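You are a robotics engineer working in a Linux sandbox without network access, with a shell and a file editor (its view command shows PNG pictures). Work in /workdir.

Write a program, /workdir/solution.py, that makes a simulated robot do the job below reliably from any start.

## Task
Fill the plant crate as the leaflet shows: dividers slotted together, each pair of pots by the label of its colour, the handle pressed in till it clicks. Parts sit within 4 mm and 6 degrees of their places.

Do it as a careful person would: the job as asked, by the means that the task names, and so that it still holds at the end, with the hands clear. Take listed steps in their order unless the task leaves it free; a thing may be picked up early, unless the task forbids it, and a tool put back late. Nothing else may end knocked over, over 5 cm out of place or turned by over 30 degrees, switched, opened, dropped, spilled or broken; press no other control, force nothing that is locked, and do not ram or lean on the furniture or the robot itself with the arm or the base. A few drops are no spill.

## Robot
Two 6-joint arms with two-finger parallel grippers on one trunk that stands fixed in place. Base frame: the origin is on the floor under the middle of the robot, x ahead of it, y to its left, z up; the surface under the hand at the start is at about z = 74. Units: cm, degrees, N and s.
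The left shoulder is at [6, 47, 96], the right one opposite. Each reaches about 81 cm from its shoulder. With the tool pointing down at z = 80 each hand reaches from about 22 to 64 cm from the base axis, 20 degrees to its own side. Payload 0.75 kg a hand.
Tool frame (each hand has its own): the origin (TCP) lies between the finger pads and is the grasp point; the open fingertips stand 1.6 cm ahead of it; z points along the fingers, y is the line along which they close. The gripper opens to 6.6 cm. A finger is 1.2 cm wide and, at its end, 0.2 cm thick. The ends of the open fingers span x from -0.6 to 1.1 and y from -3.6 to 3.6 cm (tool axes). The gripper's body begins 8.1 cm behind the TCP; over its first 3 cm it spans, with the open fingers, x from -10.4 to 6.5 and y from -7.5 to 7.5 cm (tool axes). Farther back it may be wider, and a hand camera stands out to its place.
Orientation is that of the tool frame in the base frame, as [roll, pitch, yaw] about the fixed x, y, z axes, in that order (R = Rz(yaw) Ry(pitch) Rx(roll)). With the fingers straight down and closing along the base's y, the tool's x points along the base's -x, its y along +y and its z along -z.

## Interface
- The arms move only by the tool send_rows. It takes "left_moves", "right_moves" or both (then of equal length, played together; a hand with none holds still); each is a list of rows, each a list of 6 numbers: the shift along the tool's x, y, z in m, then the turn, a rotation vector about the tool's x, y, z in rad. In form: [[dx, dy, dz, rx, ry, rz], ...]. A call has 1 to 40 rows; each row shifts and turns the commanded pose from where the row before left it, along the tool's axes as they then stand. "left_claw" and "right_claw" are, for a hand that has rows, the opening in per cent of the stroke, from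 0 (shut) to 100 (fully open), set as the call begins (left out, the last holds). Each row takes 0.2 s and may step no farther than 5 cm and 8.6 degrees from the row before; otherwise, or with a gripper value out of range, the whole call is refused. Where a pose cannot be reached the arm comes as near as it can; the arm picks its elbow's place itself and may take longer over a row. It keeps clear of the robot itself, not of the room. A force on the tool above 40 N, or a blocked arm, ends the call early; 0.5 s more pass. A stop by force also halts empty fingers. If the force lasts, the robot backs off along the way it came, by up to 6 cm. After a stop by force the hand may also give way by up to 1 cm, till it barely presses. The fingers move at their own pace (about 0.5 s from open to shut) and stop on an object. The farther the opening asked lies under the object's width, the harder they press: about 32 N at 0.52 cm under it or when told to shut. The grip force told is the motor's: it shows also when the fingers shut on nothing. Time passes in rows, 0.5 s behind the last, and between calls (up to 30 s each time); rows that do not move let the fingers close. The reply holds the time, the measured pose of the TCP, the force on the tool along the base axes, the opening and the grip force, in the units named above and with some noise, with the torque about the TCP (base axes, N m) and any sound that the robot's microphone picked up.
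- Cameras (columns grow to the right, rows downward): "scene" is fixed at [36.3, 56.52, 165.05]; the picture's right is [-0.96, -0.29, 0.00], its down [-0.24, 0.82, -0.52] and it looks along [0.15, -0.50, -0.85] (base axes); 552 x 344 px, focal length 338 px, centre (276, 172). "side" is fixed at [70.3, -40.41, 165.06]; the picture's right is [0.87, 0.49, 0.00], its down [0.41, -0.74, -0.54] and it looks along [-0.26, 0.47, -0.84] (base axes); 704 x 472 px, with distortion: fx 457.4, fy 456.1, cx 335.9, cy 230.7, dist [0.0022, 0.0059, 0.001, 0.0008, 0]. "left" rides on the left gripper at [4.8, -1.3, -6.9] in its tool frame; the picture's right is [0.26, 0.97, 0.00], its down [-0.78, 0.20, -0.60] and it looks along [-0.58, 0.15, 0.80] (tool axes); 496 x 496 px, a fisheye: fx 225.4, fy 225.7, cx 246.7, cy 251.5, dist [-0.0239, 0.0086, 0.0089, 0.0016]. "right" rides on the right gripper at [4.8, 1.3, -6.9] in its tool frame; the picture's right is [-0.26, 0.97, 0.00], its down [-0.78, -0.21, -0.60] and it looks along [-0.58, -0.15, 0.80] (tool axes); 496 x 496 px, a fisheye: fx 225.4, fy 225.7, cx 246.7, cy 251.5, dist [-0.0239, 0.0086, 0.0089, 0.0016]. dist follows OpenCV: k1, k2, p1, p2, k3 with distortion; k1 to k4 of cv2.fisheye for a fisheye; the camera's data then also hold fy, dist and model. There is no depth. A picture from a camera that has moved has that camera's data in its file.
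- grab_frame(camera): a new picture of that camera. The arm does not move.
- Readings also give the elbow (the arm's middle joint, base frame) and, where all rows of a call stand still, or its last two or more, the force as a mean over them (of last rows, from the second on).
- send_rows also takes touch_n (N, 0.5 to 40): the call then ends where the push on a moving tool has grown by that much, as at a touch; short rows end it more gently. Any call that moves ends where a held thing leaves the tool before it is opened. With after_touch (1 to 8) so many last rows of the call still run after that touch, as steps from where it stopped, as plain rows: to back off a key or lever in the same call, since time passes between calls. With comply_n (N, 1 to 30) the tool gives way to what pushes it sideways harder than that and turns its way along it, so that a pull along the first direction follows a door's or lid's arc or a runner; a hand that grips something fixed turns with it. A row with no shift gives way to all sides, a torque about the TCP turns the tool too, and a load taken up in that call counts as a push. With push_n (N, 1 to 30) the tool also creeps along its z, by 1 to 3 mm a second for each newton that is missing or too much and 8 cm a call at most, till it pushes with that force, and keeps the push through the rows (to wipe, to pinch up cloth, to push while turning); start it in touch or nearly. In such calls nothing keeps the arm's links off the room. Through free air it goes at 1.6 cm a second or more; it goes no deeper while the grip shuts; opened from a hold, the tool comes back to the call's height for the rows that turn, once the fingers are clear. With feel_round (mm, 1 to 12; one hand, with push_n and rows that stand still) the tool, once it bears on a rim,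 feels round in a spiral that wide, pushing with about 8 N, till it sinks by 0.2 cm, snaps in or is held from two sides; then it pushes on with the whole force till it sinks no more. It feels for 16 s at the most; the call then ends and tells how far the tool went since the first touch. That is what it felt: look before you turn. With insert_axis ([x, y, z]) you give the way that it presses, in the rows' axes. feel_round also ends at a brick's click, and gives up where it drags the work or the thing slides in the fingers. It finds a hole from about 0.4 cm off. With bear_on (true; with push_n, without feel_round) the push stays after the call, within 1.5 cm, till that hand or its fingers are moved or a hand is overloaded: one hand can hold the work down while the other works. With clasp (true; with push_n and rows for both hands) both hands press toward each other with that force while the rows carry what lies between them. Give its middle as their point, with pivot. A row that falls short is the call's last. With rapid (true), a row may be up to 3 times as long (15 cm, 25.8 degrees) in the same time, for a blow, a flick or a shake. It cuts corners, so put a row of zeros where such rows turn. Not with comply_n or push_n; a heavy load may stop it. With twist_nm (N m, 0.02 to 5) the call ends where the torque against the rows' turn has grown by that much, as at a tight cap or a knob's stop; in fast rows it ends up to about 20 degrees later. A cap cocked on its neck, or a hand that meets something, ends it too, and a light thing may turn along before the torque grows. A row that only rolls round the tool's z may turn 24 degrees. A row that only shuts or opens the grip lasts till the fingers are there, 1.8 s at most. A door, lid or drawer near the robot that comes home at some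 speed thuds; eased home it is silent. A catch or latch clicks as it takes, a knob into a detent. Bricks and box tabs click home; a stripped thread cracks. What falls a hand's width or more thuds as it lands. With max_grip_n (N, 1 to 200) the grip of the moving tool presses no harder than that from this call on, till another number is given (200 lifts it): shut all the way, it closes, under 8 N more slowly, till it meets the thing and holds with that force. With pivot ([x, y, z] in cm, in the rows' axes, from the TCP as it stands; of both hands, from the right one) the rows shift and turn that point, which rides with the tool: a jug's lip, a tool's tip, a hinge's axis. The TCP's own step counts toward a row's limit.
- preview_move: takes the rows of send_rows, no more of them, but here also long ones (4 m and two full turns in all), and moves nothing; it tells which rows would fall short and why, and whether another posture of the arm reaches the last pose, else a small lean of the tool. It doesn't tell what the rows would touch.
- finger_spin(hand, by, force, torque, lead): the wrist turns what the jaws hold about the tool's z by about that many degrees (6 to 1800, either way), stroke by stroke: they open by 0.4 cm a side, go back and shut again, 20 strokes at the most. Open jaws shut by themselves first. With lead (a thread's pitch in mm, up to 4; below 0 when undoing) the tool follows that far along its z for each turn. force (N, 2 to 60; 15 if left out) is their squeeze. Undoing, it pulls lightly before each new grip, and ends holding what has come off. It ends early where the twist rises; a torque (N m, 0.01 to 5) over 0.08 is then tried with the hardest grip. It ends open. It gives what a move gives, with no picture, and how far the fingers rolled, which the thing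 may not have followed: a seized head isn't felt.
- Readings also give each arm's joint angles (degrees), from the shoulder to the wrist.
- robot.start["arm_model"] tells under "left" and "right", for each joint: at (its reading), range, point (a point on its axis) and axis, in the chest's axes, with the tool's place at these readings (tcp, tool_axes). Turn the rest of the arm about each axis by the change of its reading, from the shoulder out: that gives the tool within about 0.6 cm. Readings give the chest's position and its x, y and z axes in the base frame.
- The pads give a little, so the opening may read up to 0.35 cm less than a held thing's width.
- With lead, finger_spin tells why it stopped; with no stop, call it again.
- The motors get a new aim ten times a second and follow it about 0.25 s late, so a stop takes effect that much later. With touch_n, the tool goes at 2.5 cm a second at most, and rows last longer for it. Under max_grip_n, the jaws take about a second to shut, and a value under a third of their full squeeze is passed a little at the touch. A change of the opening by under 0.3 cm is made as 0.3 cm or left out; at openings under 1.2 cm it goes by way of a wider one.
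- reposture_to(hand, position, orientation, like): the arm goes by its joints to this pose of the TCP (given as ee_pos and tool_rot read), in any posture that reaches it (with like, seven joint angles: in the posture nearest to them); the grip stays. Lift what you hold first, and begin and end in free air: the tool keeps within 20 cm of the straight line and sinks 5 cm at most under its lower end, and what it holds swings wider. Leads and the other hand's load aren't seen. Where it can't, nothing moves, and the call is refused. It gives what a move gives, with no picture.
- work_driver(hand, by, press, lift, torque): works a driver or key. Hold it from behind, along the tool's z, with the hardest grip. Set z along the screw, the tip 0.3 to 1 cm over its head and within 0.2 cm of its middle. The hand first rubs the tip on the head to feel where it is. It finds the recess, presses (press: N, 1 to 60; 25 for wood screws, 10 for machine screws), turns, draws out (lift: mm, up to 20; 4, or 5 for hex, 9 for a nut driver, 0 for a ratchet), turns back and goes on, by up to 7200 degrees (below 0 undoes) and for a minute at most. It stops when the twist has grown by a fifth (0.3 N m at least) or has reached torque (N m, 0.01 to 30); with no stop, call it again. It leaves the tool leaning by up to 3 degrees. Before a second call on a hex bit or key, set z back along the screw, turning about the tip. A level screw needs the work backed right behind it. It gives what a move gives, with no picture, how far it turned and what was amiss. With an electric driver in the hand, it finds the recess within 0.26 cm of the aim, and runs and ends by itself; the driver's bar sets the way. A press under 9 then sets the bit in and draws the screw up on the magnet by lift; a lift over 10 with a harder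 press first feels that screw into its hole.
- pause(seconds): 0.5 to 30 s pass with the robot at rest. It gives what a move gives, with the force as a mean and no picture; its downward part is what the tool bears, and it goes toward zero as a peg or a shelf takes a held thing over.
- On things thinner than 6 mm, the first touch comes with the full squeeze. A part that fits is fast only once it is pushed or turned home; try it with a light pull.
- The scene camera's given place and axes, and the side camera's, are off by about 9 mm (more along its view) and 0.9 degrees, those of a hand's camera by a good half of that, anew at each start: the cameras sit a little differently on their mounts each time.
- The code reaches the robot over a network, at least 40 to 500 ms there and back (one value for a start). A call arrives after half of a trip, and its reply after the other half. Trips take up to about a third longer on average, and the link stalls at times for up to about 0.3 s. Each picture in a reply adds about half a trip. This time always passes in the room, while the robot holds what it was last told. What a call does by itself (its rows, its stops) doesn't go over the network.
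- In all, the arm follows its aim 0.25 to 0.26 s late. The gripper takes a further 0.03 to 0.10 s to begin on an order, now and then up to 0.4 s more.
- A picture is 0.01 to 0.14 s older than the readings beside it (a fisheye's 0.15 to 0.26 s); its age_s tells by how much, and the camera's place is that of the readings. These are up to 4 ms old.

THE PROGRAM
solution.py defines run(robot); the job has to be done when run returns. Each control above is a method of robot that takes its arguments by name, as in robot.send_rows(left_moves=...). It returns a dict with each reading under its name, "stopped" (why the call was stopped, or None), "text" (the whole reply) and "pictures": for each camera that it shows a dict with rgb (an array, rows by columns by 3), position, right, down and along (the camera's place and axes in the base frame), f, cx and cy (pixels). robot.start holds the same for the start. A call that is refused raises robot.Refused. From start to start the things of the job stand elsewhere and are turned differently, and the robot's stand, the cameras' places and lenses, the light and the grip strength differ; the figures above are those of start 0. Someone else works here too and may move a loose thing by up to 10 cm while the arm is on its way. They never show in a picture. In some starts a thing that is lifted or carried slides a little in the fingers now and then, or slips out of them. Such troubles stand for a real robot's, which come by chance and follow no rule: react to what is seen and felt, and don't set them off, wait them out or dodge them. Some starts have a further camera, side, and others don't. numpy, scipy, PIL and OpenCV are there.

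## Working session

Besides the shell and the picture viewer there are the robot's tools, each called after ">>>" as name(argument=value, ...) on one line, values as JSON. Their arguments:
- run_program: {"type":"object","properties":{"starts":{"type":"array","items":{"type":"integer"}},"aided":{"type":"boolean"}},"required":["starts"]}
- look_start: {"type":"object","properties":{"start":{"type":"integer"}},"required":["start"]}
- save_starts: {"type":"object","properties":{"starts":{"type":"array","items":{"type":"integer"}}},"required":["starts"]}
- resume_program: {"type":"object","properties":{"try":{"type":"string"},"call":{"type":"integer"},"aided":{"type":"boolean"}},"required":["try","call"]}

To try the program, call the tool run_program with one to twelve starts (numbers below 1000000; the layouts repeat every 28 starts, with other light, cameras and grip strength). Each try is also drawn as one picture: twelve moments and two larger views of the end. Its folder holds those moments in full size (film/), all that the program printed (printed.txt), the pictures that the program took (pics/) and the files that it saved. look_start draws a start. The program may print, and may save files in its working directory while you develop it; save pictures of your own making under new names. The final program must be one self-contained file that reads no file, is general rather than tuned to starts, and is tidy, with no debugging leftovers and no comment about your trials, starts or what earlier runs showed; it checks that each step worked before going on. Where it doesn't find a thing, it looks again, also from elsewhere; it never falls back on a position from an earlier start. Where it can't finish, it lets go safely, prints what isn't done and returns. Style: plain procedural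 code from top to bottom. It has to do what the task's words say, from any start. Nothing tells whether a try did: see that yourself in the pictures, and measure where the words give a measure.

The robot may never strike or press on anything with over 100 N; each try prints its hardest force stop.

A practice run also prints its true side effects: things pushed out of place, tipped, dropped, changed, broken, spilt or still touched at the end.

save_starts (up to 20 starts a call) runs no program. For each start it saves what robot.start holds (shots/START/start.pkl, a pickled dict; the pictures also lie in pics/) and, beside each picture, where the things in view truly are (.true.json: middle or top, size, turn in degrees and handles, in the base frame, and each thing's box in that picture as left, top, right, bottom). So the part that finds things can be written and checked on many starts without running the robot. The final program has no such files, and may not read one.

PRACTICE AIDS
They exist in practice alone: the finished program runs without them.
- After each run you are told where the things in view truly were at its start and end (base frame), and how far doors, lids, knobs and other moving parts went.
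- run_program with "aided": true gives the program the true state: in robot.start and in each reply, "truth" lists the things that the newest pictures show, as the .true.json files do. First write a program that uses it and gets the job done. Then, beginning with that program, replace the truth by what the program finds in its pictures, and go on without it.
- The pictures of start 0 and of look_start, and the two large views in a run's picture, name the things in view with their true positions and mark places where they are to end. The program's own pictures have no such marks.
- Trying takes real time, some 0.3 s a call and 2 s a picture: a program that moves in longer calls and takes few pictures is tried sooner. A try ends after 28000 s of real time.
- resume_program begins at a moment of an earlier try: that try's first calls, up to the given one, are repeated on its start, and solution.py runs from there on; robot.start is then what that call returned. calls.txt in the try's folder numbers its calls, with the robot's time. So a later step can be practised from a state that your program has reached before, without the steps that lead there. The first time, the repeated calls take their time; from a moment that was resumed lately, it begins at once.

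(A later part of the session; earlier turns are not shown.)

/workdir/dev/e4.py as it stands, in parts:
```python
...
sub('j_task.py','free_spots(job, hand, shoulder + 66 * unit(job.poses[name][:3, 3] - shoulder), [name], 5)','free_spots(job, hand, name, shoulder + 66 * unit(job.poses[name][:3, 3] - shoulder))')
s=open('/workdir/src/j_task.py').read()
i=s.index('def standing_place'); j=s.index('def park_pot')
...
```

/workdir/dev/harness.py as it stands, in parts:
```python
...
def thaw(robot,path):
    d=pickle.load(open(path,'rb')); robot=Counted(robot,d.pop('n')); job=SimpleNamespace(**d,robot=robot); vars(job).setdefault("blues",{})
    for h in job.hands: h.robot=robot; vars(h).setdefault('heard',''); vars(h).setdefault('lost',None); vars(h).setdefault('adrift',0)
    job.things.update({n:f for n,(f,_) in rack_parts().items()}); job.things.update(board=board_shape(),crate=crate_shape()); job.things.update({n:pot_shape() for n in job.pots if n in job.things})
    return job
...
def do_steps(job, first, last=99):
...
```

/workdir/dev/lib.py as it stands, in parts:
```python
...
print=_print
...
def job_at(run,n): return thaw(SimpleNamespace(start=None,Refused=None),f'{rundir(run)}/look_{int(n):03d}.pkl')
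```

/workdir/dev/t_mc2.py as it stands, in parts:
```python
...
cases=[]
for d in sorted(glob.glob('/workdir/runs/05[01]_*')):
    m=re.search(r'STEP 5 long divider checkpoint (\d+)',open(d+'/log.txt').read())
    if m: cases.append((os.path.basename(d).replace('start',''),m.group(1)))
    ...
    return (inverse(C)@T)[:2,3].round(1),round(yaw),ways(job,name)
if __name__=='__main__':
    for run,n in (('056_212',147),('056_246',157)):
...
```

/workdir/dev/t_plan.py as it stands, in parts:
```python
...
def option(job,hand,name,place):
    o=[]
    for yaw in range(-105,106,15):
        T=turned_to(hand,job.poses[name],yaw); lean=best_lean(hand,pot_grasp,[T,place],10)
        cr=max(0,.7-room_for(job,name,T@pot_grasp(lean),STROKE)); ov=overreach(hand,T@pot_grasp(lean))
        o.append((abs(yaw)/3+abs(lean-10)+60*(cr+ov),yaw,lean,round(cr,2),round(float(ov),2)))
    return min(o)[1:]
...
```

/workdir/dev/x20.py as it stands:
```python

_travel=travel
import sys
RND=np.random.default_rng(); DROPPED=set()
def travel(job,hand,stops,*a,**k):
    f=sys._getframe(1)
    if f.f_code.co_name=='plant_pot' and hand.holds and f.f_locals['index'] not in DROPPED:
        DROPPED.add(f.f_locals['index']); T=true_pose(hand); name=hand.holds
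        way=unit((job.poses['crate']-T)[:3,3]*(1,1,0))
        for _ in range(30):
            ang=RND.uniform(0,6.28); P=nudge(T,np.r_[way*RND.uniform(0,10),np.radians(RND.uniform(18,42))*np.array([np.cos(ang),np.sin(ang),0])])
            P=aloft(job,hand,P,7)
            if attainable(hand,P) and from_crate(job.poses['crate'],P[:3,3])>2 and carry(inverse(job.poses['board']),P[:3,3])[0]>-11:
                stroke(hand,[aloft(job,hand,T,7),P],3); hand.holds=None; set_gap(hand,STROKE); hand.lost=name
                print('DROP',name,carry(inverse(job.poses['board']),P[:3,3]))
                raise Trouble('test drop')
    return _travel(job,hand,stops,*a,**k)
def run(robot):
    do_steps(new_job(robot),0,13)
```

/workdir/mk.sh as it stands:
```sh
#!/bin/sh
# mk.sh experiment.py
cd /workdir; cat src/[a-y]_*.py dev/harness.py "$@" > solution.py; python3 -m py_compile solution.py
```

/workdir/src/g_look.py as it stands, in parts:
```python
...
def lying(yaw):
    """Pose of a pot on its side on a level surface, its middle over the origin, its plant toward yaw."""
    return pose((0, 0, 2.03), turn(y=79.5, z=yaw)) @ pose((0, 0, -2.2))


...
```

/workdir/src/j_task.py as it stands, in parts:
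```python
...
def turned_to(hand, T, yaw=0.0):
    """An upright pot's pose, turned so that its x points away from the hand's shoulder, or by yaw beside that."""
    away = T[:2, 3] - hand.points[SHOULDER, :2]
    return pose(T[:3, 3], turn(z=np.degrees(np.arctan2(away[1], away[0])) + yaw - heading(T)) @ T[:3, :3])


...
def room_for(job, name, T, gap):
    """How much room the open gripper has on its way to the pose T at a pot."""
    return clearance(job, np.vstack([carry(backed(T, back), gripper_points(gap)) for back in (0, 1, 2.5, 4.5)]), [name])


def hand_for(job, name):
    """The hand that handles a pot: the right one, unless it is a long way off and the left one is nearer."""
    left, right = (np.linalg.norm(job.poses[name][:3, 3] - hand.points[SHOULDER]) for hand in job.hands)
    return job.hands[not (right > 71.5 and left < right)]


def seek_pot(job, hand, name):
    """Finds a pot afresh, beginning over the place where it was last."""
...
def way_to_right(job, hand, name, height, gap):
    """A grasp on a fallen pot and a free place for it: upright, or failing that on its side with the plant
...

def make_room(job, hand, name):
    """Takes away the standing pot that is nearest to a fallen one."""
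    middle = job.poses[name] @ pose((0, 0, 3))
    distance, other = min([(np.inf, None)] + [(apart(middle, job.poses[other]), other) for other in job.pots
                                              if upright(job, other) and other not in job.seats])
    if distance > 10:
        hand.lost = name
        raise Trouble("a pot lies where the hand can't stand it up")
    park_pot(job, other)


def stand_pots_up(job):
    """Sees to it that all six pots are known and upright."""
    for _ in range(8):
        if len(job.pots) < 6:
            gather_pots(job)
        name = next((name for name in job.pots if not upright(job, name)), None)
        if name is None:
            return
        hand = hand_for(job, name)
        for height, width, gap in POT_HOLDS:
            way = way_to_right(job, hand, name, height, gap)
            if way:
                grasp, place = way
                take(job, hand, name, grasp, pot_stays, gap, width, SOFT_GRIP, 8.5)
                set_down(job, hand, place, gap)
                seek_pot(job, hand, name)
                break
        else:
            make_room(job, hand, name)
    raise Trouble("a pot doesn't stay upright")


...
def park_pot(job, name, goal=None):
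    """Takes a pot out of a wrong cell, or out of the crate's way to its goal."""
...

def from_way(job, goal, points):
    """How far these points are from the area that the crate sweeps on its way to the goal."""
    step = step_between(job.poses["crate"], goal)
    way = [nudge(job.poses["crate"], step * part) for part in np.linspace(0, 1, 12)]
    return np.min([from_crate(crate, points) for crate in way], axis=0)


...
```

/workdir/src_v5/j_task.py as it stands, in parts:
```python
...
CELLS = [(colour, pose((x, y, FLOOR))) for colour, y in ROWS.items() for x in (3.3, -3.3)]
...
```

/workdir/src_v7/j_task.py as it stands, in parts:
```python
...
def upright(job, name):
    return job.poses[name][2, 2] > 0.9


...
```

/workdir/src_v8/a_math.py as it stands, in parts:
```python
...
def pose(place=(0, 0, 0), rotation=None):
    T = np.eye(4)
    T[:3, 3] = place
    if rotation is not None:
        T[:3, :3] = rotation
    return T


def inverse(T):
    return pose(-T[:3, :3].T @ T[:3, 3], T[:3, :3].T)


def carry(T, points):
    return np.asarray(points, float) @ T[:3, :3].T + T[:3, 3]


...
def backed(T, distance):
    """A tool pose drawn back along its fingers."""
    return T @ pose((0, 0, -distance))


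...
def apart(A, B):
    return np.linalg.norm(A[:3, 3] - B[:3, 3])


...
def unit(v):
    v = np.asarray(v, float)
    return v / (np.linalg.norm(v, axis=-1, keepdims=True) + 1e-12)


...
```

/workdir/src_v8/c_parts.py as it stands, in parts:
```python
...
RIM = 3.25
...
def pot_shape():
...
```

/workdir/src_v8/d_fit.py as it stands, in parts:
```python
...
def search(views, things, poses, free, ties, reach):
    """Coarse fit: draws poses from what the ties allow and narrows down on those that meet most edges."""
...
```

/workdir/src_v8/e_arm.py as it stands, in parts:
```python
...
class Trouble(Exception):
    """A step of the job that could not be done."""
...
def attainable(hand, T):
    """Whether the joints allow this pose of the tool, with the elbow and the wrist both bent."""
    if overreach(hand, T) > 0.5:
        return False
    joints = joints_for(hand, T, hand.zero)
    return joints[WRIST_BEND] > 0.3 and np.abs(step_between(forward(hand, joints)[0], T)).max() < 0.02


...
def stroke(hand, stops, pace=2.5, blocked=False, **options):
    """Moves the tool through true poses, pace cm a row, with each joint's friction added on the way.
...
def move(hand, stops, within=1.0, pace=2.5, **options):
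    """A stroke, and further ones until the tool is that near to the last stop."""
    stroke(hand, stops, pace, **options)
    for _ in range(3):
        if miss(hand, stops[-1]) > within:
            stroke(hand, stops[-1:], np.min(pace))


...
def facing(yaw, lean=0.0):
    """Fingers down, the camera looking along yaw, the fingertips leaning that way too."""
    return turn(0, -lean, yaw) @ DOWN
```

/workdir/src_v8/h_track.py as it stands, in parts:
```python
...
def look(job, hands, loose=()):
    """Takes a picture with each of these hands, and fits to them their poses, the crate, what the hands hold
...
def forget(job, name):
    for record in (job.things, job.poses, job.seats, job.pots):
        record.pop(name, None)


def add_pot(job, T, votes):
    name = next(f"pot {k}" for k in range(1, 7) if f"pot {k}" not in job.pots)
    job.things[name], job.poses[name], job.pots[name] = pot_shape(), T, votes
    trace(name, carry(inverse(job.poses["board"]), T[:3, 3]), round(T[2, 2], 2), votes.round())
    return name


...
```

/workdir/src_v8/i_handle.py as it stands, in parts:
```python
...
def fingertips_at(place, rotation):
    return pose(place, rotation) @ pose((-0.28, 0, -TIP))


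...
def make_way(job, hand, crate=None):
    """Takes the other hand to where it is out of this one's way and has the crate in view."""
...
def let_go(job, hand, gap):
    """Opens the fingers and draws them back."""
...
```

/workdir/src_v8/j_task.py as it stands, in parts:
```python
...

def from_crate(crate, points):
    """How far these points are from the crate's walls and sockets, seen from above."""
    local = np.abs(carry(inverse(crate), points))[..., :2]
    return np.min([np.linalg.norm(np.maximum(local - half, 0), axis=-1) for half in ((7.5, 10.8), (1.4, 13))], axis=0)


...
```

```bash
cd /workdir && cat dev/ed.py && cp -r src src_v9 && python3 - <<'EOF'
import re
s=open('src_v8/j_task.py').read()
old=s[s.index('def from_crate(crate, points):'):s.index('def from_way(')]
s=s.replace(old,'')
old=s[s.index('def make_room(job, hand, name):'):s.index('def stand_pots_up(job):')]
new='''def roll_clear(job, hand, name):
    """Rolls a fallen pot away from the crate with the shut fingertips, which pass just over the crate's rim."""
    pot, crate = job.poses[name], job.poses["crate"]
    across = unit(np.cross(pot[:3, 2], (0, 0, 1)))
    away = max(across, -across, key=lambda way: from_crate(crate, carry(pot, (0, 0, 3)) + 2 * way))
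    options = []
    for along, yaw, lean in product((3.6, 3.0, 4.2, 2.4), range(-90, 91, 30), range(-10, 41, 10)):
        start = pose((*(carry(pot, (0, 0, along)) - 2.6 * away)[:2], crate[2, 3] + RIM + 0.3))
        T = turned_to(hand, start, yaw) @ fingertips_at((0, 0, 0), facing(0, lean))
        if all(attainable(hand, stop) for stop in (T, backed(T, 4.5), pose(4 * away) @ T)):
            cramped = max(0, 0.25 - room_for(job, name, T, 0))
            options.append((abs(along - 3.6) + (abs(yaw) + abs(lean)) / 100 + 20 * cramped, cramped, T))
    _, cramped, T = min(options, key=lambda option: option[0], default=(0, 1, None))
    trace("   roll", cramped, away)
    if cramped > 0.2:
        raise Trouble("a pot lies where the hand can't get at it")
    make_way(job, hand)
    travel(job, hand, [backed(T, 4.5)], 8.5, gap=0)
    look(job, [hand])
    move(hand, [backed(T, 2), T], 0.2, 0.8)
    stroke(hand, [pose(4 * away) @ T], 0.4, True)
    let_go(job, hand, 0)


def make_room(job, hand, name):
    """Takes away the standing pot that is nearest to a fallen one; where none is near, the crate is in the way."""
    middle = job.poses[name] @ pose((0, 0, 3))
    distance, other = min([(np.inf, None)] + [(apart(middle, job.poses[other]), other) for other in job.pots
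                                              if upright(job, other) and other not in job.seats])
    if distance < 10:
        return park_pot(job, other)
    hand.lost = name
    if from_crate(job.poses["crate"], middle[:3, 3]) > 5 or job.poses[name][2, 2] < -0.9:
        raise Trouble("a pot lies where the hand can't stand it up")
    roll_clear(job, hand, name)
    hand.lost = None
    seek_pot(job, hand, name)


'''
s=s.replace(old,new)
open('src/j_task.py','w').write(s)
EOF
cat > dev/t_mc3.py <<'EOF'
from lib import *
import re,sys
from multiprocessing import Pool
cases=[]
for d in sorted(glob.glob('/workdir/runs/05[01]_*')):
    m=re.search(r'STEP 5 long divider checkpoint (\d+)',open(d+'/log.txt').read())
    if m: cases.append((os.path.basename(d).replace('start',''),m.group(1)))
class Done(Exception): pass
def trace(*a): 
    if a[0]=='   roll': raise Done(a[1:])
def ways(job,name):
    h=hand_for(job,name); out=[]
    for k in range(3):
        w=way_to_right(job,h,name)
        out.append('FAIL' if not w else ('UP' if w[1][2,2]>.9 else 'lie'))
        if w: break
        try: roll_clear(job,h,name)
        except Done as d:
            cr,away=d.args[0]
            out.append('r%.2f'%cr)
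            if cr>.2: break
            job.poses[name]=pose(3*away)@job.poses[name]
    return out
def one(a):
    (run,n),seed=a
    job=job_at(run,n); r=np.random.default_rng(seed); name='pot 1'
    for o in list(job.pots)[1:]: forget(job,o)
    C=job.poses['crate']; ang=np.radians(r.uniform(-125,10)); yaw=r.uniform(0,360)
    for k,(c,cell) in enumerate(CELLS[:r.integers(0,6)]):
        o=add_pot(job,C@cell,np.zeros(3)); job.seats[o]=cell
    for d in np.arange(25,5,-0.05):
        T=C@pose((d*np.cos(ang),d*np.sin(ang),0))@lying(yaw)
        if from_crate(C,carry(T,pot_shape()['corners'])).min()<0.12: break
    job.poses[name]=T
    return (inverse(C)@T)[:2,3].round(1),round(yaw),ways(job,name)
if __name__=='__main__':
    for run,n in (('056_212',147),('056_246',157)):
        job=job_at(run,n); t=time.time(); print(run,ways(job,next(k for k in job.pots if not upright(job,k))),time.time()-t)
    with Pool(2) as P: R=P.map(one,[(cases[k%len(cases)],k) for k in range(int(sys.argv[1]))],1)
    for x in R:
        if x[2][-1] not in('UP','lie'): print(*x)
    from collections import Counter
    print(Counter(tuple(w[:3] for w in x[2]) for x in R))
EOF
cd dev && time python3 t_mc3.py 120
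```

```text
def sub(f,a,b,n=1):
    f='/workdir/src/'+f
    s=open(f).read(); assert s.count(a)>=1,(f,a); s=s.replace(a,b) if n==0 else s.replace(a,b,n); open(f,'w').write(s)
   roll 0 [-0.43 -0.9   0.  ]Traceback (most recent call last):
  File "/workdir/dev/t_mc3.py", line 38, in <module>
    job=job_at(run,n); t=time.time(); print(run,ways(job,next(k for k in job.pots if not upright(job,k))),time.time()-t)
                                                ~~~~^^^^^^^^^^^^^^^^^^^^^^^^^^^^^^^^^^^^^^^^^^^^^^^^^^^^^
  File "/workdir/dev/t_mc3.py", line 17, in ways
    try: roll_clear(job,h,name)
         ~~~~~~~~~~^^^^^^^^^^^^
  File "/workdir/src/j_task.py", line 156, in roll_clear
    travel(job, hand, [backed(T, 4.5)], 8.5, gap=0)
    ~~~~~~^^^^^^^^^^^^^^^^^^^^^^^^^^^^^^^^^^^^^^^^^
  File "/workdir/src/i_handle.py", line 34, in travel
    if astray(stroke(hand, way + stops, [2.5] + [TRAVEL] * (len(way) - 1) + [2.0] * len(stops), **options)):
              ~~~~~~^^^^^^^^^^^^^^^^^^^^^^^^^^^^^^^^^^^^^^^^^^^^^^^^^^^^^^^^^^^^^^^^^^^^^^^^^^^^^^^^^^^^^^
  File "/workdir/src/e_arm.py", line 191, in stroke
    reply = send(hand, commands + commands[-1:] * 2 + [command_for(hand, aim, joints)], **options)
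  File "/workdir/src/e_arm.py", line 154, in send
    reply = hand.robot.send_rows(**{hand.name + "_moves": rows[first:first + 40]}, **options)
            ^^^^^^^^^^^^^^^^^^^^
  File "harness", line 12, in __getattr__
    def start(s): return pickle.load(open(f'/workdir/shots/{s}/start.pkl','rb'))
              ^^^^^^^^^^^^^^^^^^
AttributeError: 'types.SimpleNamespace' object has no attribute 'send_rows'

real	0m2.117s
user	0m2.186s
sys	0m0.072s
```

```bash
cd /workdir/dev && sed -i 's/^def ways(job,name):/import lib; lib.trace=trace\ndef ways(job,name):/' t_mc3.py && time python3 t_mc3.py 120
```

```text
056_212 ['FAIL', 'r0.00', 'UP'] 2.311404228210449
056_246 ['FAIL', 'r0.00', 'lie'] 4.559866189956665
[ 9.  -0.8] 291 ['FAIL', 'r0.07', 'FAIL', 'r0.00', 'FAIL', 'r1.00']
[ 9.1 -1.4] 75 ['FAIL', 'r0.21']
[12.4 -4.2] 130 ['FAIL', 'r0.00', 'FAIL', 'r0.00', 'FAIL', 'r0.00']
[ 9.  -4.1] 294 ['FAIL', 'r0.00', 'FAIL', 'r0.00', 'FAIL', 'r0.00']
[13.  -2.7] 218 ['FAIL', 'r0.00', 'FAIL', 'r0.00', 'FAIL', 'r1.00']
[ 8.7 -0.4] 319 ['FAIL', 'r0.00', 'FAIL', 'r0.00', 'FAIL', 'r1.00']
[  1.1 -16.4] 154 ['FAIL', 'r0.24']
[13.6 -5.1] 158 ['FAIL', 'r0.00', 'FAIL', 'r0.00', 'FAIL', 'r0.00']
[ 9.6 -2.3] 271 ['FAIL', 'r0.21']
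[ 9.  -1.5] 300 ['FAIL', 'r0.00', 'FAIL', 'r0.00', 'FAIL', 'r1.00']
[ 8.8 -0.7] 313 ['FAIL', 'r0.00', 'FAIL', 'r0.00', 'FAIL', 'r1.00']
[13.8 -0.6] 187 ['FAIL', 'r0.00', 'FAIL', 'r0.00', 'FAIL', 'r1.00']
[ 8.4 -1.1] 26 ['FAIL', 'r0.22']
[ 8.6 -3.8] 324 ['FAIL', 'r0.00', 'FAIL', 'r0.00', 'FAIL', 'r1.00']
[13.1 -1.2] 215 ['FAIL', 'r0.00', 'FAIL', 'r0.00', 'FAIL', 'r1.00']
[12.5 -0.2] 228 ['FAIL', 'r0.00', 'FAIL', 'r0.00', 'FAIL', 'r0.00']
[8.3 0.9] 338 ['FAIL', 'r0.00', 'FAIL', 'r0.00', 'FAIL', 'r1.00']
[10.1  2.9] 264 ['FAIL', 'r0.13', 'FAIL', 'r0.00', 'FAIL', 'r0.00']
Counter({('UP',): 38, ('lie',): 36, ('FAI', 'r0.', 'lie'): 15, ('FAI', 'r0.', 'UP'): 13, ('FAI', 'r0.', 'FAI', 'r0.', 'FAI', 'r1.'): 9, ('FAI', 'r0.', 'FAI', 'r0.', 'FAI', 'r0.'): 5, ('FAI', 'r0.'): 4})
real	1m29.703s
user	2m49.973s
sys	0m0.190s
```

```bash
cd /workdir && ls dev | tr '\n' ' '; grep -l thaw dev/x*.py | tail -3 | xargs tail -n 8; ls runs | tail -12; grep -n "checkpoint\|TROUBLE\|DROP" runs/056_start212/log.txt | head -30;  grep -n "checkpoint\|TROUBLE\|DROP" runs/056_start246/log.txt | head -30
```

```text
an1.py an2.py an3.py an4.py an5.py cal1.pkl cal1.py cal2.pkl cal2.py cal3.py cal4.py cal5.py cal6.py cal7.py calmodel.py cam.py e1.py e2.py e3.py e4.py e5.py e6.py ed.py exp_base.py final.py final_053.py harness.py head.txt kin.py lib.py m1.png m2.png m3.png meas.py mont.py o1.txt o2.txt show.py sum.sh t_212.py t_212b.py t_board.py t_cell.py t_clay.py t_comp.py t_crop.py t_fp.py t_h2.py t_hand.py t_held.py t_held2.py t_held3.py t_hreach.py t_inv.py t_lying.py t_mc.py t_mc2.py t_mc3.py t_plan.py t_plan2.py t_pots.py t_preach.py t_reach.py t_right.py t_str.py t_str2.py t_survey.py t_trim.py t_vis.py tab.py x1.py x10.py x11.py x12.py x13.py x14.py x15.py x16.py x17.py x18.py x19.py x2.py x20.py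 x3.py x4.py x5.py x6.py x7.py x8.py x9.py xx.py ==> dev/x5.py <==
                if (np.abs(e[:,:2])<(0.04,0.03)).all(): break
                A=np.vstack([(J[:3]-skew(p)@J[3:])[:2][:,[0,4,5]] for p in feet]); t=np.zeros(6); t[[0,4,5]]=np.linalg.lstsq(A,e[:,:2].ravel(),rcond=None)[0]
                m=np.abs(t)*LEVER; t[m<min(0.018,m.max())]=0
                d=inch(L,t,hold,back); log.append((hold,back,t,d))
            e=err(T); b=L.read; send(L,[nudge(L.read,L.sag)]*8); c=err(b); b=L.read; lower(L,0.008); d=np.linalg.solve(J,step_between(b,L.read))*LEVER*10
            print(hold,back,'ring',(e0[0]*10).round(1),(e1[0]*10).round(1),'n',n,(e[:,:2].ravel()*10).round(1),'creep',(c[0]*10).round(1),'lower',d.round(1))
        print(np.degrees(L.kicks[:,[0,4,5]]).ravel())
    pickle.dump(log,open('log.pkl','wb'))

==> dev/x8.py <==
        stroke(L,[at(side*push,start[1],-pre-0.2,Rt)],0.15,True); print('   across',off())
        stroke(L,[at(side*push*0.7,push,-pre-0.5,Rt)],0.15,True); print('   along',off())
        look(job,[L]); print('   seen',off(),'crate',(step_between(c0,job.poses['crate'])*MM)[[0,1,5]],'grip',L.grip[:3,3]*10)
        if off()[2]<-1:
            stroke(L,[at(side*push*0.3,push*0.3,-pre-0.9,np.eye(3))],0.4,True); print('   upright',off())
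            look(job,[L]); print('   seen',off(),'crate',(step_between(c0,job.poses['crate'])*MM)[[0,1,5]],'grip',L.grip[:3,3]*10)
        L.aim=L.read
        stroke(L,[raised(true_pose(L),1.2-off()[2]/10)],0.7,True); loosen(L)

==> dev/xx.py <==

def run(robot):
    job=thaw(robot,'/workdir/runs/051_start126/look_174.pkl')
    job.hands[1].lost='pot 6'
    do_steps(job,10)
055_start214
055_start215
055_start216
055_start217
055_start218
055_start219
056_start212
056_start225
056_start230
056_start234
056_start240
056_start246
7:STEP 0 finding the kit checkpoint 10
21:STEP 1 finding the pots checkpoint 13
33:STEP 2 bringing the crate within reach checkpoint 38
39:checkpoint 48
48:STEP 3 first short divider checkpoint 61
55:checkpoint 71
70:STEP 4 second short divider checkpoint 94
77:checkpoint 105
86:STEP 5 long divider checkpoint 118
91:DROP pot 2 [ -0.05 -23.13  11.97]
92:TROUBLE 126 test drop
93:checkpoint 126
113:TROUBLE 143 a pot lies where the hand can't stand it up
114:checkpoint 143
128:TROUBLE 147 a pot lies where the hand can't stand it up
129:checkpoint 147
134:TROUBLE 149 a pot lies where the hand can't stand it up
135:checkpoint 149
149:TROUBLE 153 a pot lies where the hand can't stand it up
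150:checkpoint 153
156:TROUBLE 155 a pot lies where the hand can't stand it up
157:checkpoint 155
162:TROUBLE 157 a pot lies where the hand can't stand it up
163:checkpoint 157
7:STEP 0 finding the kit checkpoint 10
22:STEP 1 finding the pots checkpoint 13
27:STEP 2 bringing the crate within reach checkpoint 25
33:checkpoint 35
47:STEP 3 first short divider checkpoint 55
53:checkpoint 65
62:STEP 4 second short divider checkpoint 78
68:checkpoint 88
77:STEP 5 long divider checkpoint 101
82:DROP pot 4 [ 10.94 -23.55  11.57]
83:TROUBLE 109 test drop
84:checkpoint 109
98:STEP 6 purple pot checkpoint 125
104:DROP pot 4 [  4.82 -17.66  11.77]
105:TROUBLE 132 test drop
106:checkpoint 132
121:STEP 7 purple pot checkpoint 147
127:DROP pot 1 [ -3.16 -17.34  11.7 ]
128:TROUBLE 155 test drop
129:checkpoint 155
135:TROUBLE 157 a pot lies where the hand can't stand it up
136:checkpoint 157
142:TROUBLE 159 a pot lies where the hand can't stand it up
143:checkpoint 159
149:TROUBLE 161 a pot lies where the hand can't stand it up
150:checkpoint 161
156:TROUBLE 163 a pot lies where the hand can't stand it up
157:checkpoint 163
163:TROUBLE 165 a pot lies where the hand can't stand it up
164:checkpoint 165
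```

```bash
cd /workdir && cat > dev/xx.py <<'EOF'

def run(robot):
    if abs(robot.start['time']-T212)<1: job=thaw(robot,'/workdir/runs/056_start212/look_147.pkl'); do_steps(job,6,7)
    else: job=thaw(robot,'/workdir/runs/056_start246/look_157.pkl'); do_steps(job,8,9)
EOF
t=$(grep -E "^ *147[ :.]" runs/056_start212/calls.txt | head -1); echo "$t" | cut -c1-200; sed -n 1,3p runs/056_start212/calls.txt | cut -c1-200
```

```text
147 248.5 s grab_frame
1 4.2 s send_rows
2 4.3 s grab_frame
3 5.9 s send_rows
```

```bash
cd /workdir && sed -i 's/T212/248.5/' dev/xx.py && grep -E "^157 " runs/056_start246/calls.txt && ./mk.sh dev/xx.py
```

```text
157 261.7 s grab_frame
```

>>> resume_program(try="056_start212", call=147)

```text
start 212: the program ran to its end; ended at 382 s after 58 calls; force stops 0; side effects: none; picture: runs/057_start212/film.png
truly, at the start (base frame, cm): short divider middle [44.5, 38.3, 76.8], turned -90.0 degrees; short divider middle [48.5, 38.3, 76.8], turned -90.0 degrees; long divider middle [52.5, 38.3, 76.8], turned -90.0 degrees; potted purple pup middle [48.7, -15.5, 78.3], turned 34.0 degrees; potted purple pup middle [44.0, -31.7, 78.3], turned 94.0 degrees; purple label middle [36.5, 30.8, 79.8], turned -90.0 degrees; potted green pup middle [32.5, -30.0, 78.3], turned 55.0 degrees; potted green pup middle [58.4, -19.4, 78.3], turned -14.0 degrees; green label middle [36.5, 45.8, 79.8], turned -90.0 degrees; potted yellow pup middle [33.7, 13.7, 78.3], turned -60.0 degrees; potted yellow pup middle [39.1, -18.4, 78.3], turned -79.0 degrees; yellow label middle [36.5, 38.3, 79.8], turned -90.0 degrees; crate handle middle [60.3, 38.3, 82.4], turned -90.0 degrees; blue potting board middle [47.5, 9.8, 76.1],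 turned -90.0 degrees; plant crate middle [52.0, 9.8, 77.1], turned -90.0 degrees
truly, at the end (base frame, cm): short divider middle [37.7, -0.7, 77.1], turned 0.0 degrees; short divider middle [37.8, 5.9, 77.1], turned 0.0 degrees; long divider middle [37.7, 2.6, 77.1], turned -90.0 degrees; potted purple pup middle [41.0, 9.1, 78.9], turned -104.0 degrees; potted purple pup middle [44.0, -31.7, 78.3], turned 93.0 degrees; purple label middle [36.5, 30.8, 79.8], turned -90.0 degrees; potted green pup middle [32.5, -30.0, 78.3], turned 55.0 degrees; potted green pup middle [58.4, -19.4, 78.3], turned -14.0 degrees; green label middle [36.5, 45.8, 79.8], turned -90.0 degrees; potted yellow pup middle [56.1, -10.2, 78.3], turned -89.0 degrees; potted yellow pup middle [39.3, -22.1, 78.3], turned -83.0 degrees; yellow label middle [36.5, 38.3, 79.8], turned -90.0 degrees; crate handle middle [60.3, 38.3, 82.4], turned -90.0 degrees; plant crate middle [37.7, 2.6, 77.1], turned -90.0 degrees; blue potting board middle [47.5, 9.8, 76.1], turned -90.0 degrees
```

>>> resume_program(try="056_start246", call=157)

```text
start 246: the program ran to its end; ended at 365 s after 56 calls; force stops 0; side effects: none; picture: runs/058_start246/film.png
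truly, at the start (base frame, cm): short divider middle [49.5, 33.3, 76.8], turned -90.0 degrees; short divider middle [53.5, 33.3, 76.8], turned -90.0 degrees; long divider middle [57.5, 33.3, 76.8], turned -90.0 degrees; potted purple pup middle [65.3, -20.6, 78.3], turned -167.0 degrees; potted purple pup middle [61.3, -35.6, 78.3], turned -92.0 degrees; purple label middle [41.5, 25.8, 79.8], turned -90.0 degrees; potted green pup middle [50.4, -14.7, 78.3], turned 134.0 degrees; potted green pup middle [64.9, -28.5, 78.3], turned 49.0 degrees; green label middle [41.5, 40.8, 79.8], turned -90.0 degrees; potted yellow pup middle [42.8, -30.9, 78.3], turned -170.0 degrees; potted yellow pup middle [38.2, -22.7, 78.3], turned -28.0 degrees; yellow label middle [41.5, 33.3, 79.8], turned -90.0 degrees; crate handle middle [65.3, 33.3, 82.4], turned -90.0 degrees; blue potting board middle [52.5, 4.8, 76.1], turned -90.0 degrees; plant crate middle [57.0, 4.8, 77.1], turned -90.0 degrees
truly, at the end (base frame, cm): short divider middle [43.6, -0.5, 77.1], turned 12.0 degrees; short divider middle [42.2, 6.0, 77.1], turned 12.0 degrees; long divider middle [42.9, 2.7, 77.1], turned -78.0 degrees; potted purple pup middle [38.3, 8.6, 78.9], turned -137.0 degrees; potted purple pup middle [44.6, 10.0, 78.9], turned -48.0 degrees; purple label middle [41.5, 25.8, 79.8], turned -90.0 degrees; potted green pup middle [46.2, 3.5, 78.9], turned -35.0 degrees; potted green pup middle [64.9, -28.5, 78.3], turned 49.0 degrees; green label middle [41.5, 40.8, 79.8], turned -90.0 degrees; potted yellow pup middle [42.8, -30.9, 78.3], turned -170.0 degrees; potted yellow pup middle [38.2, -22.7, 78.3], turned -28.0 degrees; yellow label middle [41.5, 33.3, 79.8], turned -90.0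 degrees; crate handle middle [65.3, 33.3, 82.4], turned -90.0 degrees; plant crate middle [42.9, 2.7, 77.1], turned -78.0 degrees; blue potting board middle [52.5, 4.8, 76.1], turned -90.0 degrees; crate leaflet middle [87.1, 15.0, 87.3], turned -85.0 degrees
```

```bash
cd /workdir && cut -c1-170 runs/057_start212/log.txt | head -70; echo ------; cut -c1-170 runs/058_start246/log.txt | head -60
```

```text
  look 149 r:board 58/64 r:crate 267/279
  pot? [ -5. -21.] 0.67 0.61 [ -4.45 -20.69   2.05] 0.98 0.18
pot 2 [ -2.48 -21.59   1.64] 0.18 [66.  0.  0.]
   roll 0 [-0.4  -0.91  0.  ]
  look 151 r:board 24/33 r:crate 174/184
  look 157 r:board 56/63 r:crate 265/277
  pot? [ -6. -25.] 0.69 0.84 [ -5.34 -24.42   2.04] 1.0 0.18
pot 2 [ -3.19 -24.6    1.64] 0.18 [62.  0.  0.]
  look 159 r:board 38/38 r:crate 185/186 r:pot 46/77
   grasp miss [ 0.61  1.1   1.25  0.38 -0.11 -0.19]
   gap 4.42
  look 162 r:board 7/7 r:crate 67/73 r:pot 56/91
  look 165 r:board 20/21 r:crate 39/40 r:pot 49/91
  look 167 r:board 11/12 r:crate 68/76 r:pot 54/91
  look 172 r:board 62/70 r:crate 249/259
  pot? [ -1. -27.] 0.73 0.91 [ -0.01 -27.     2.05] 1.0 0.18
pot 2 [  1.04 -25.11   1.65] 0.18 [68.  0.  0.]
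  look 174 r:board 19/22 r:crate 126/134 r:pot 55/88
   grasp miss [-0.13  0.77  1.48  0.11 -0.28  0.08]
   gap 4.43
  look 177 r:board 10/12 r:crate 74/83 r:pot 31/68
  look 180 r:board 110/162 r:crate 92/129 r:pot 37/68
  look 182 r:board 24/25 r:crate 10/26 r:pot 38/68
  look 187 r:board 24/24 r:crate 59/59
  pot? [  5. -39.] 0.75 0.91 [  4.77 -39.12   2.22] 0.34 1.0
pot 2 [  4.77 -39.12   0.02] 1.0 [82.  0.  0.]
  look 189 r:board 20/20 r:pot 65/72
   grasp miss [ 0.57 -0.96  1.22 -0.11 -0.11 -0.35]
   gap 4.43
  look 192 r:board 8/9 r:pot 52/68
  look 194 r:board 147/180 r:crate 144/146 r:pot 45/68
  look 199 r:board 131/167 r:crate 86/88 r:pot 31/68
   pot over [0.13 1.34 5.57]
  look 203 r:board 174/218 r:crate 168/171 r:pot 45/74
pot 2 seated [-0.83 -0.86  0.06 -0.08 -0.   -0.18]
STEP 6 purple pot checkpoint 203
------
  look 159 r:board 74/78 r:crate 257/266
  pot? [ -4. -17.] 0.78 0.78 [ -3.66 -17.1    2.04] 1.0 0.18
pot 1 [ -1.5  -16.93   1.64] 0.18 [ 0. 93.  0.]
   roll 0 [ 0.07 -1.   -0.  ]
  look 161 r:board 21/25 r:crate 138/146
  look 167 r:board 86/90 r:crate 291/301
  pot? [ -4. -20.] 0.8 0.88 [ -3.11 -19.58   2.06] 0.99 0.18
pot 1 [ -1.04 -18.97   1.66] 0.18 [ 0. 90.  0.]
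  look 169 r:board 24/24 r:crate 55/65 r:pot 60/74
   grasp miss [ 2.59 -0.61  0.47  0.1  -0.1  -0.42]
   gap 4.44
  look 172 r:board 15/15 r:crate 16/16 r:pot 32/51
  look 174 r:board 30/31 r:crate 30/30 r:pot 41/54
  look 176 r:board 12/15 r:crate 41/41 r:pot 37/51
  look 181 r:board 47/50 r:crate 165/171
  pot? [  4. -15.] 0.73 0.86 [  4.52 -14.91   2.05] 0.99 0.18
pot 1 [  6.27 -13.64   1.64] 0.18 [ 0. 91.  0.]
  look 183 r:board 20/20 r:crate 127/133 r:pot 55/76
   grasp miss [ 0.57 -0.11  0.57  0.14  0.11 -0.22]
   gap 4.42
  look 186 r:board 11/11 r:crate 14/14 r:pot 35/45
  look 188 r:board 398/404 r:crate 157/164 r:pot 33/43
  look 190 r:board 163/178 r:crate 204/205 r:pot 37/43
  look 195 r:board 50/54 r:crate 179/186
  pot? [  5. -15.] 0.73 0.96 [  4.49 -14.94   2.22] 0.31 1.0
pot 1 [  4.49 -14.94   0.02] 1.0 [ 0. 92.  0.]
  look 197 r:board 23/23 r:crate 135/135 r:pot 69/75
   grasp miss [ 0.73  0.28  2.24  0.1  -0.21  0.04]
   gap 4.44
  look 200 r:board 12/12 r:crate 76/76 r:pot 51/66
  look 202 r:board 72/80 r:crate 120/126 r:pot 46/66
  look 205 r:board 57/68 r:crate 69/69 r:pot 34/66
   pot over [ 2.2  -1.34  7.37]
  look 207 r:board 56/67 r:crate 63/65 r:pot 32/66
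   pot over [-0.71 -0.68  2.9 ]
  look 211 r:board 114/133 r:crate 192/196 r:pot 46/75
pot 1 seated [ 1.18 -0.27  0.07 -0.03 -0.03  0.19]
STEP 8 green pot checkpoint 211
```

```bash
cd /workdir && python3 - <<'EOF'
s=open('src/j_task.py').read()
old=s[s.index('def roll_clear(job, hand, name):'):s.index('def stand_pots_up(job):')]
new='''def way_to_roll(job, hand, name):
    """For a pot that lies beside the crate: where the shut fingertips begin and end as they roll it away,
    passing just over the crate's rim; None if there is no such way."""
    pot, crate = job.poses[name], job.poses["crate"]
    if pot[2, 2] < -0.9 or from_crate(crate, carry(pot, (0, 0, 3))) > 5:
        return None
    across = unit(np.cross(pot[:3, 2], (0, 0, 1)))
    away = max(across, -across, key=lambda side: from_crate(crate, carry(pot, (0, 0, 3)) + 2 * side))
    best = (np.inf, None)
    for along, yaw, lean in product((3.6, 3.0, 4.2, 2.4), range(-90, 91, 30), range(-10, 41, 10)):
        place = pose((*(carry(pot, (0, 0, along)) - 2.6 * away)[:2], crate[2, 3] + RIM + 0.3))
        start = turned_to(hand, place, yaw) @ fingertips_at((0, 0, 0), facing(0, lean))
        end, room = pose(4 * away) @ start, room_for(job, name, start, 0)
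        cost = abs(along - 3.6) + (abs(yaw) + abs(lean)) / 100 + 20 * max(0, 0.25 - room)
        if room > 0.03 and cost < best[0] and all(attainable(hand, T) for T in (backed(start, 4.5), start, end)):
            best = (cost, (start, end))
    return best[1]


def make_room(job, hand, name):
    """Takes away the standing pot that is nearest to a fallen one, or else rolls that one away from the crate."""
    middle = job.poses[name] @ pose((0, 0, 3))
    distance, other = min([(np.inf, None)] + [(apart(middle, job.poses[other]), other) for other in job.pots
                                              if upright(job, other) and other not in job.seats])
    if distance < 10:
        park_pot(job, other)
        return
    way = way_to_roll(job, hand, name)
    if way is None:
        hand.lost = name
        raise Trouble("a pot lies where the hand can't stand it up")
    start, end = way
    trace("   roll", name)
    make_way(job, hand)
    travel(job, hand, [backed(start, 4.5)], 8.5, gap=0)
    look(job, [hand])
    move(hand, [backed(start, 2), start], 0.2, 0.8)
    stroke(hand, [end], 0.4, True)
    let_go(job, hand, 0)
    seek_pot(job, hand, name)


'''
s=s.replace(old,new)
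open('src/j_task.py','w').write(s)
EOF
python3 dev/final.py /tmp/f.py; ./mk.sh dev/x20.py; cat dev/sum.sh
```

```text
1959 lines
#!/bin/sh
# sum.sh run : the unusual lines of each log
for d in /workdir/runs/$1*; do echo "== $(basename $d)"; grep -E "TROUBLE|ADRIFT|FREE|BINDS|SLIDE|STOP|KEY|CRATE|Stopped" $d/log.txt | grep -vE "heard snap|stops so far|KEY.*stopped in" | cut -c1-${2:-140} | head -${3:-30}; done
```

>>> run_program(starts=[261,267,272,279,283,290])

```text
start 261: the program ran to its end; ended at 659 s after 367 calls; force stops 0; side effects: none; picture: runs/059_start261/film.png
truly, at the start (base frame, cm): short divider middle [39.5, 23.3, 76.8], turned -90.0 degrees; short divider middle [43.5, 23.3, 76.8], turned -90.0 degrees; long divider middle [47.5, 23.3, 76.8], turned -90.0 degrees; potted purple pup middle [47.0, -43.0, 78.3], turned 73.0 degrees; potted purple pup middle [38.9, -46.8, 78.3], turned -147.0 degrees; purple label middle [31.5, 15.8, 79.8], turned -90.0 degrees; potted green pup middle [28.3, -41.4, 78.3], turned -117.0 degrees; potted green pup middle [56.2, -37.9, 78.3], turned -117.0 degrees; green label middle [31.5, 30.8, 79.8], turned -90.0 degrees; potted yellow pup middle [28.9, -32.2, 78.3], turned -80.0 degrees; potted yellow pup middle [33.7, 4.9, 78.3], turned -34.0 degrees; yellow label middle [31.5, 23.3, 79.8], turned -90.0 degrees; crate handle middle [55.3, 23.3, 82.4], turned -90.0 degrees; blue potting board middle [42.5, -5.2, 76.1], turned -90.0 degrees; plant crate middle [47.0, -5.2, 77.1], turned -90.0 degrees
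truly, at the end (base frame, cm): short divider middle [37.4, -1.9, 77.1], turned 0.0 degrees; short divider middle [37.4, 4.7, 77.1], turned -1.0 degrees; long divider middle [37.4, 1.4, 77.1], turned -91.0 degrees; potted purple pup middle [40.6, 7.9, 78.9], turned -55.0 degrees; potted purple pup middle [34.1, 8.1, 78.9], turned -71.0 degrees; purple label middle [31.5, 15.8, 79.8], turned -90.0 degrees; potted green pup middle [40.6, 1.3, 78.9], turned -79.0 degrees; potted green pup middle [34.1, 1.5, 78.9], turned 145.0 degrees; green label middle [31.5, 30.8, 79.8], turned -90.0 degrees; potted yellow pup middle [40.5, -5.3, 78.9], turned -63.0 degrees; potted yellow pup middle [28.4, -15.3, 77.4], turned -111.0 degrees; yellow label middle [31.5, 23.3, 79.8], turned -90.0 degrees; crate handle middle [55.3, 23.3, 82.4], turned -90.0 degrees; plant crate middle [37.4, 1.4, 77.1], turned -90.0 degrees; blue potting board middle [42.5, -5.2, 76.1], turned -90.0 degrees
Stopped, as the fingers missed the pot 2. Not done: yellow pot, centring the pots, yellow label, green label, purple label, handle, pressing the handle home.

start 267: the program ran to its end; ended at 568 s after 305 calls; force stops 0; side effects: none; picture: runs/059_start267/film.png
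truly, at the start (base frame, cm): short divider middle [39.5, 33.3, 76.8], turned -90.0 degrees; short divider middle [43.5, 33.3, 76.8], turned -90.0 degrees; long divider middle [47.5, 33.3, 76.8], turned -90.0 degrees; potted purple pup middle [48.3, -22.6, 78.3], turned 158.0 degrees; potted purple pup middle [29.2, -15.9, 78.3], turned -162.0 degrees; purple label middle [31.5, 25.8, 79.8], turned -90.0 degrees; potted green pup middle [35.8, -37.5, 78.3], turned 48.0 degrees; potted green pup middle [49.0, -30.8, 78.3], turned -52.0 degrees; green label middle [31.5, 40.8, 79.8], turned -90.0 degrees; potted yellow pup middle [28.5, -23.6, 78.3], turned -69.0 degrees; potted yellow pup middle [51.9, -14.1, 78.3], turned -153.0 degrees; yellow label middle [31.5, 33.3, 79.8], turned -90.0 degrees; crate handle middle [55.3, 33.3, 82.4], turned -90.0 degrees; blue potting board middle [42.5, 4.8, 76.1], turned -90.0 degrees; plant crate middle [47.0, 4.8, 77.1], turned -90.0 degrees
truly, at the end (base frame, cm): short divider middle [37.3, -0.4, 77.1], turned 0.0 degrees; short divider middle [37.3, 6.1, 77.1], turned 0.0 degrees; long divider middle [37.3, 2.8, 77.1], turned -90.0 degrees; potted purple pup middle [34.0, 9.5, 78.9], turned -75.0 degrees; potted purple pup middle [40.7, 9.5, 78.9], turned -156.0 degrees; purple label middle [31.5, 25.8, 79.8], turned -90.0 degrees; potted green pup middle [40.6, 2.8, 78.9], turned 6.0 degrees; potted green pup middle [34.0, 2.9, 78.9], turned -21.0 degrees; green label middle [31.5, 40.8, 79.8], turned -90.0 degrees; potted yellow pup middle [40.6, -3.6, 78.9], turned -64.0 degrees; potted yellow pup middle [47.3, -14.7, 77.5], turned -74.0 degrees; yellow label middle [31.5, 33.3, 79.8], turned -90.0 degrees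; crate handle middle [55.3, 33.3, 82.4], turned -90.0 degrees; plant crate middle [37.3, 2.8, 77.1], turned -90.0 degrees; blue potting board middle [42.5, 4.8, 76.1], turned -90.0 degrees; crate leaflet middle [77.9, 4.6, 87.3], turned -109.0 degrees
Stopped, as the pot 3 is not where it was. Not done: yellow pot, centring the pots, yellow label, green label, purple label, handle, pressing the handle home.

start 272: the program ran to its end; ended at 306 s after 127 calls; force stops 0; side effects: crate pot on the floor; picture: runs/059_start272/film.png
truly, at the start (base frame, cm): short divider middle [44.5, 33.3, 76.8], turned -90.0 degrees; short divider middle [48.5, 33.3, 76.8], turned -90.0 degrees; long divider middle [52.5, 33.3, 76.8], turned -90.0 degrees; potted purple pup middle [51.5, -23.7, 78.3], turned -90.0 degrees; potted purple pup middle [39.1, -35.8, 78.3], turned -137.0 degrees; purple label middle [36.5, 25.8, 79.8], turned -90.0 degrees; potted green pup middle [32.0, -28.1, 78.3], turned -19.0 degrees; potted green pup middle [55.9, -29.5, 78.3], turned -93.0 degrees; green label middle [36.5, 40.8, 79.8], turned -90.0 degrees; potted yellow pup middle [34.4, 1.8, 78.3], turned 167.0 degrees; potted yellow pup middle [47.4, -15.7, 78.3], turned 123.0 degrees; yellow label middle [36.5, 33.3, 79.8], turned -90.0 degrees; crate handle middle [60.3, 33.3, 82.4], turned -90.0 degrees; blue potting board middle [47.5, 4.8, 76.1], turned -90.0 degrees; plant crate middle [52.0, 4.8, 77.1], turned -90.0 degrees
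truly, at the end (base frame, cm): short divider middle [44.5, 33.3, 76.8], turned -90.0 degrees; short divider middle [48.5, 33.3, 76.8], turned -90.0 degrees; long divider middle [52.5, 33.3, 76.8], turned -90.0 degrees; potted purple pup middle [51.5, -23.7, 78.3], turned -90.0 degrees; potted purple pup middle [39.1, -35.8, 78.3], turned -137.0 degrees; purple label middle [36.5, 25.8, 79.8], turned -90.0 degrees; potted green pup middle [32.0, -28.1, 78.3], turned -19.0 degrees; potted green pup middle [55.9, -29.5, 78.3], turned -93.0 degrees; green label middle [36.5, 40.8, 79.8], turned -90.0 degrees; potted yellow pup middle [50.2, 25.7, 2.3], turned -29.0 degrees; potted yellow pup middle [47.4, -15.7, 78.3], turned 122.0 degrees; yellow label middle [36.5, 33.3, 79.8], turned -90.0 degrees; crate handle middle [60.3, 33.3, 82.4], turned -90.0 degrees; blue potting board middle [47.5, 4.8, 76.1], turned -90.0 degrees; plant crate middle [52.0, 4.8, 77.1], turned -90.0 degrees
Stopped, as not all six pots are to be seen. Not done: bringing the crate within reach, first short divider, second short divider, long divider, purple pot, purple pot, green pot, green pot, yellow pot, yellow pot, centring the pots, yellow label, green label, purple label, handle, pressing the handle home.

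start 279: the program ran to its end; ended at 692 s after 347 calls; force stops 0; side effects: crate pot broken; picture: runs/059_start279/film.png
truly, at the start (base frame, cm): short divider middle [44.5, 33.3, 76.8], turned -90.0 degrees; short divider middle [48.5, 33.3, 76.8], turned -90.0 degrees; long divider middle [52.5, 33.3, 76.8], turned -90.0 degrees; potted purple pup middle [60.7, -30.2, 78.3], turned -97.0 degrees; potted purple pup middle [47.6, -34.3, 78.3], turned -88.0 degrees; purple label middle [36.5, 25.8, 79.8], turned -90.0 degrees; potted green pup middle [39.3, -5.0, 78.3], turned 47.0 degrees; potted green pup middle [59.8, -22.4, 78.3], turned -83.0 degrees; green label middle [36.5, 40.8, 79.8], turned -90.0 degrees; potted yellow pup middle [32.6, -33.7, 78.3], turned 28.0 degrees; potted yellow pup middle [43.0, -23.6, 78.3], turned 73.0 degrees; yellow label middle [36.5, 33.3, 79.8], turned -90.0 degrees; crate handle middle [60.3, 33.3, 82.4], turned -90.0 degrees; blue potting board middle [47.5, 4.8, 76.1], turned -90.0 degrees; plant crate middle [52.0, 4.8, 77.1], turned -90.0 degrees
truly, at the end (base frame, cm): short divider middle [38.2, -0.7, 77.1], turned 5.0 degrees; short divider middle [37.8, 5.9, 77.1], turned 5.0 degrees; long divider middle [38.0, 2.6, 77.1], turned -85.0 degrees; potted purple pup middle [40.8, 9.4, 78.9], turned -59.0 degrees; potted purple pup middle [34.3, 9.0, 78.9], turned 6.0 degrees; purple label middle [36.5, 25.8, 79.8], turned -90.0 degrees; potted green pup middle [34.7, 2.3, 78.9], turned 72.0 degrees; potted green pup middle [41.2, 2.7, 78.9], turned -54.0 degrees; green label middle [36.5, 40.8, 79.8], turned -90.0 degrees; potted yellow pup middle [-837.2, 899.5, -5998.9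], turned 58.0 degrees; potted yellow pup middle [43.0, -23.6, 78.3], turned 73.0 degrees; yellow label middle [36.5, 33.3, 79.8], turned -90.0 degrees; crate handle middle [60.3, 33.3, 82.4], turned -90.0 degrees; blue potting board middle [47.5, 4.8, 76.1], turned -90.0 degrees; plant crate middle [38.0, 2.6, 77.1], turned -85.0 degrees
Stopped, as not all six pots are to be seen. Not done: yellow pot, yellow pot, centring the pots, yellow label, green label, purple label, handle, pressing the handle home.

start 283: the program ran to its end; ended at 462 s after 225 calls; force stops 0; side effects: none; picture: runs/059_start283/film.png
truly, at the start (base frame, cm): short divider middle [49.5, 28.3, 76.8], turned -90.0 degrees; short divider middle [53.5, 28.3, 76.8], turned -90.0 degrees; long divider middle [57.5, 28.3, 76.8], turned -90.0 degrees; potted purple pup middle [56.5, -28.7, 78.3], turned -90.0 degrees; potted purple pup middle [62.9, -42.1, 78.3], turned -112.0 degrees; purple label middle [41.5, 20.8, 79.8], turned -90.0 degrees; potted green pup middle [51.1, -38.3, 78.3], turned -12.0 degrees; potted green pup middle [64.3, -29.1, 78.3], turned -67.0 degrees; green label middle [41.5, 35.8, 79.8], turned -90.0 degrees; potted yellow pup middle [41.5, -32.5, 78.3], turned 58.0 degrees; potted yellow pup middle [40.2, -20.9, 78.3], turned -131.0 degrees; yellow label middle [41.5, 28.3, 79.8], turned -90.0 degrees; crate handle middle [65.3, 28.3, 82.4], turned -90.0 degrees; blue potting board middle [52.5, -0.2, 76.1], turned -90.0 degrees; plant crate middle [57.0, -0.2, 77.1], turned -90.0 degrees
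truly, at the end (base frame, cm): short divider middle [43.3, -0.2, 77.1], turned 11.0 degrees; short divider middle [42.0, 6.3, 77.1], turned 12.0 degrees; long divider middle [42.7, 3.0, 77.1], turned -79.0 degrees; potted purple pup middle [38.1, 8.8, 78.9], turned -159.0 degrees; potted purple pup middle [44.6, 10.1, 78.9], turned 48.0 degrees; purple label middle [41.5, 20.8, 79.8], turned -90.0 degrees; potted green pup middle [71.8, -34.1, 76.2], turned 116.0 degrees; potted green pup middle [61.0, -28.0, 78.3], turned -64.0 degrees; potted yellow pup middle [41.5, -32.5, 78.3], turned 58.0 degrees; potted yellow pup middle [40.2, -20.9, 78.3], turned -131.0 degrees; crate handle middle [65.2, 28.3, 82.4], turned -90.0 degrees; plant crate middle [42.7, 3.1, 77.1], turned -79.0 degrees; blue potting board middle [52.5, -0.2, 76.1], turned -90.0 degrees; crate leaflet middle [90.0, -7.1, 87.3], turned -82.0 degrees
Stopped, as a pot lies where the hand can't stand it up. Not done: green pot, green pot, yellow pot, yellow pot, centring the pots, yellow label, green label, purple label, handle, pressing the handle home.

start 290: the program ran to its end; ended at 703 s after 322 calls; force stops 0; side effects: none; picture: runs/059_start290/film.png
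truly, at the start (base frame, cm): short divider middle [49.5, 28.3, 76.8], turned -90.0 degrees; short divider middle [53.5, 28.3, 76.8], turned -90.0 degrees; long divider middle [57.5, 28.3, 76.8], turned -90.0 degrees; potted purple pup middle [66.0, -35.9, 78.3], turned 150.0 degrees; potted purple pup middle [40.0, -8.3, 78.3], turned 111.0 degrees; purple label middle [41.5, 20.8, 79.8], turned -90.0 degrees; potted green pup middle [48.0, -17.5, 78.3], turned -80.0 degrees; potted green pup middle [55.2, -31.3, 78.3], turned -29.0 degrees; green label middle [41.5, 35.8, 79.8], turned -90.0 degrees; potted yellow pup middle [37.8, -34.1, 78.3], turned -82.0 degrees; potted yellow pup middle [36.8, -24.7, 78.3], turned -27.0 degrees; yellow label middle [41.5, 28.3, 79.8], turned -90.0 degrees; crate handle middle [65.3, 28.3, 82.4], turned -90.0 degrees; blue potting board middle [52.5, -0.2, 76.1], turned -90.0 degrees; plant crate middle [57.0, -0.2, 77.1], turned -90.0 degrees
truly, at the end (base frame, cm): short divider middle [43.6, -1.3, 77.1], turned 14.0 degrees; short divider middle [42.0, 5.1, 77.1], turned 14.0 degrees; long divider middle [42.8, 1.8, 77.1], turned -77.0 degrees; potted purple pup middle [44.4, 9.1, 78.9], turned 5.0 degrees; potted purple pup middle [38.0, 7.5, 78.9], turned 55.0 degrees; purple label middle [41.5, 20.8, 79.8], turned -90.0 degrees; potted green pup middle [46.1, 2.6, 78.9], turned 132.0 degrees; potted green pup middle [39.6, 1.1, 78.9], turned 83.0 degrees; green label middle [41.5, 35.8, 79.8], turned -90.0 degrees; potted yellow pup middle [47.6, -3.9, 78.9], turned -57.0 degrees; potted yellow pup middle [41.1, -5.4, 78.9], turned 32.0 degrees; yellow label middle [41.5, 28.3, 79.8], turned -90.0 degrees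; crate handle middle [65.3, 28.3, 82.4], turned -90.0 degrees; plant crate middle [42.8, 1.9, 77.1], turned -77.0 degrees; blue potting board middle [52.5, -0.2, 76.1], turned -90.0 degrees
```

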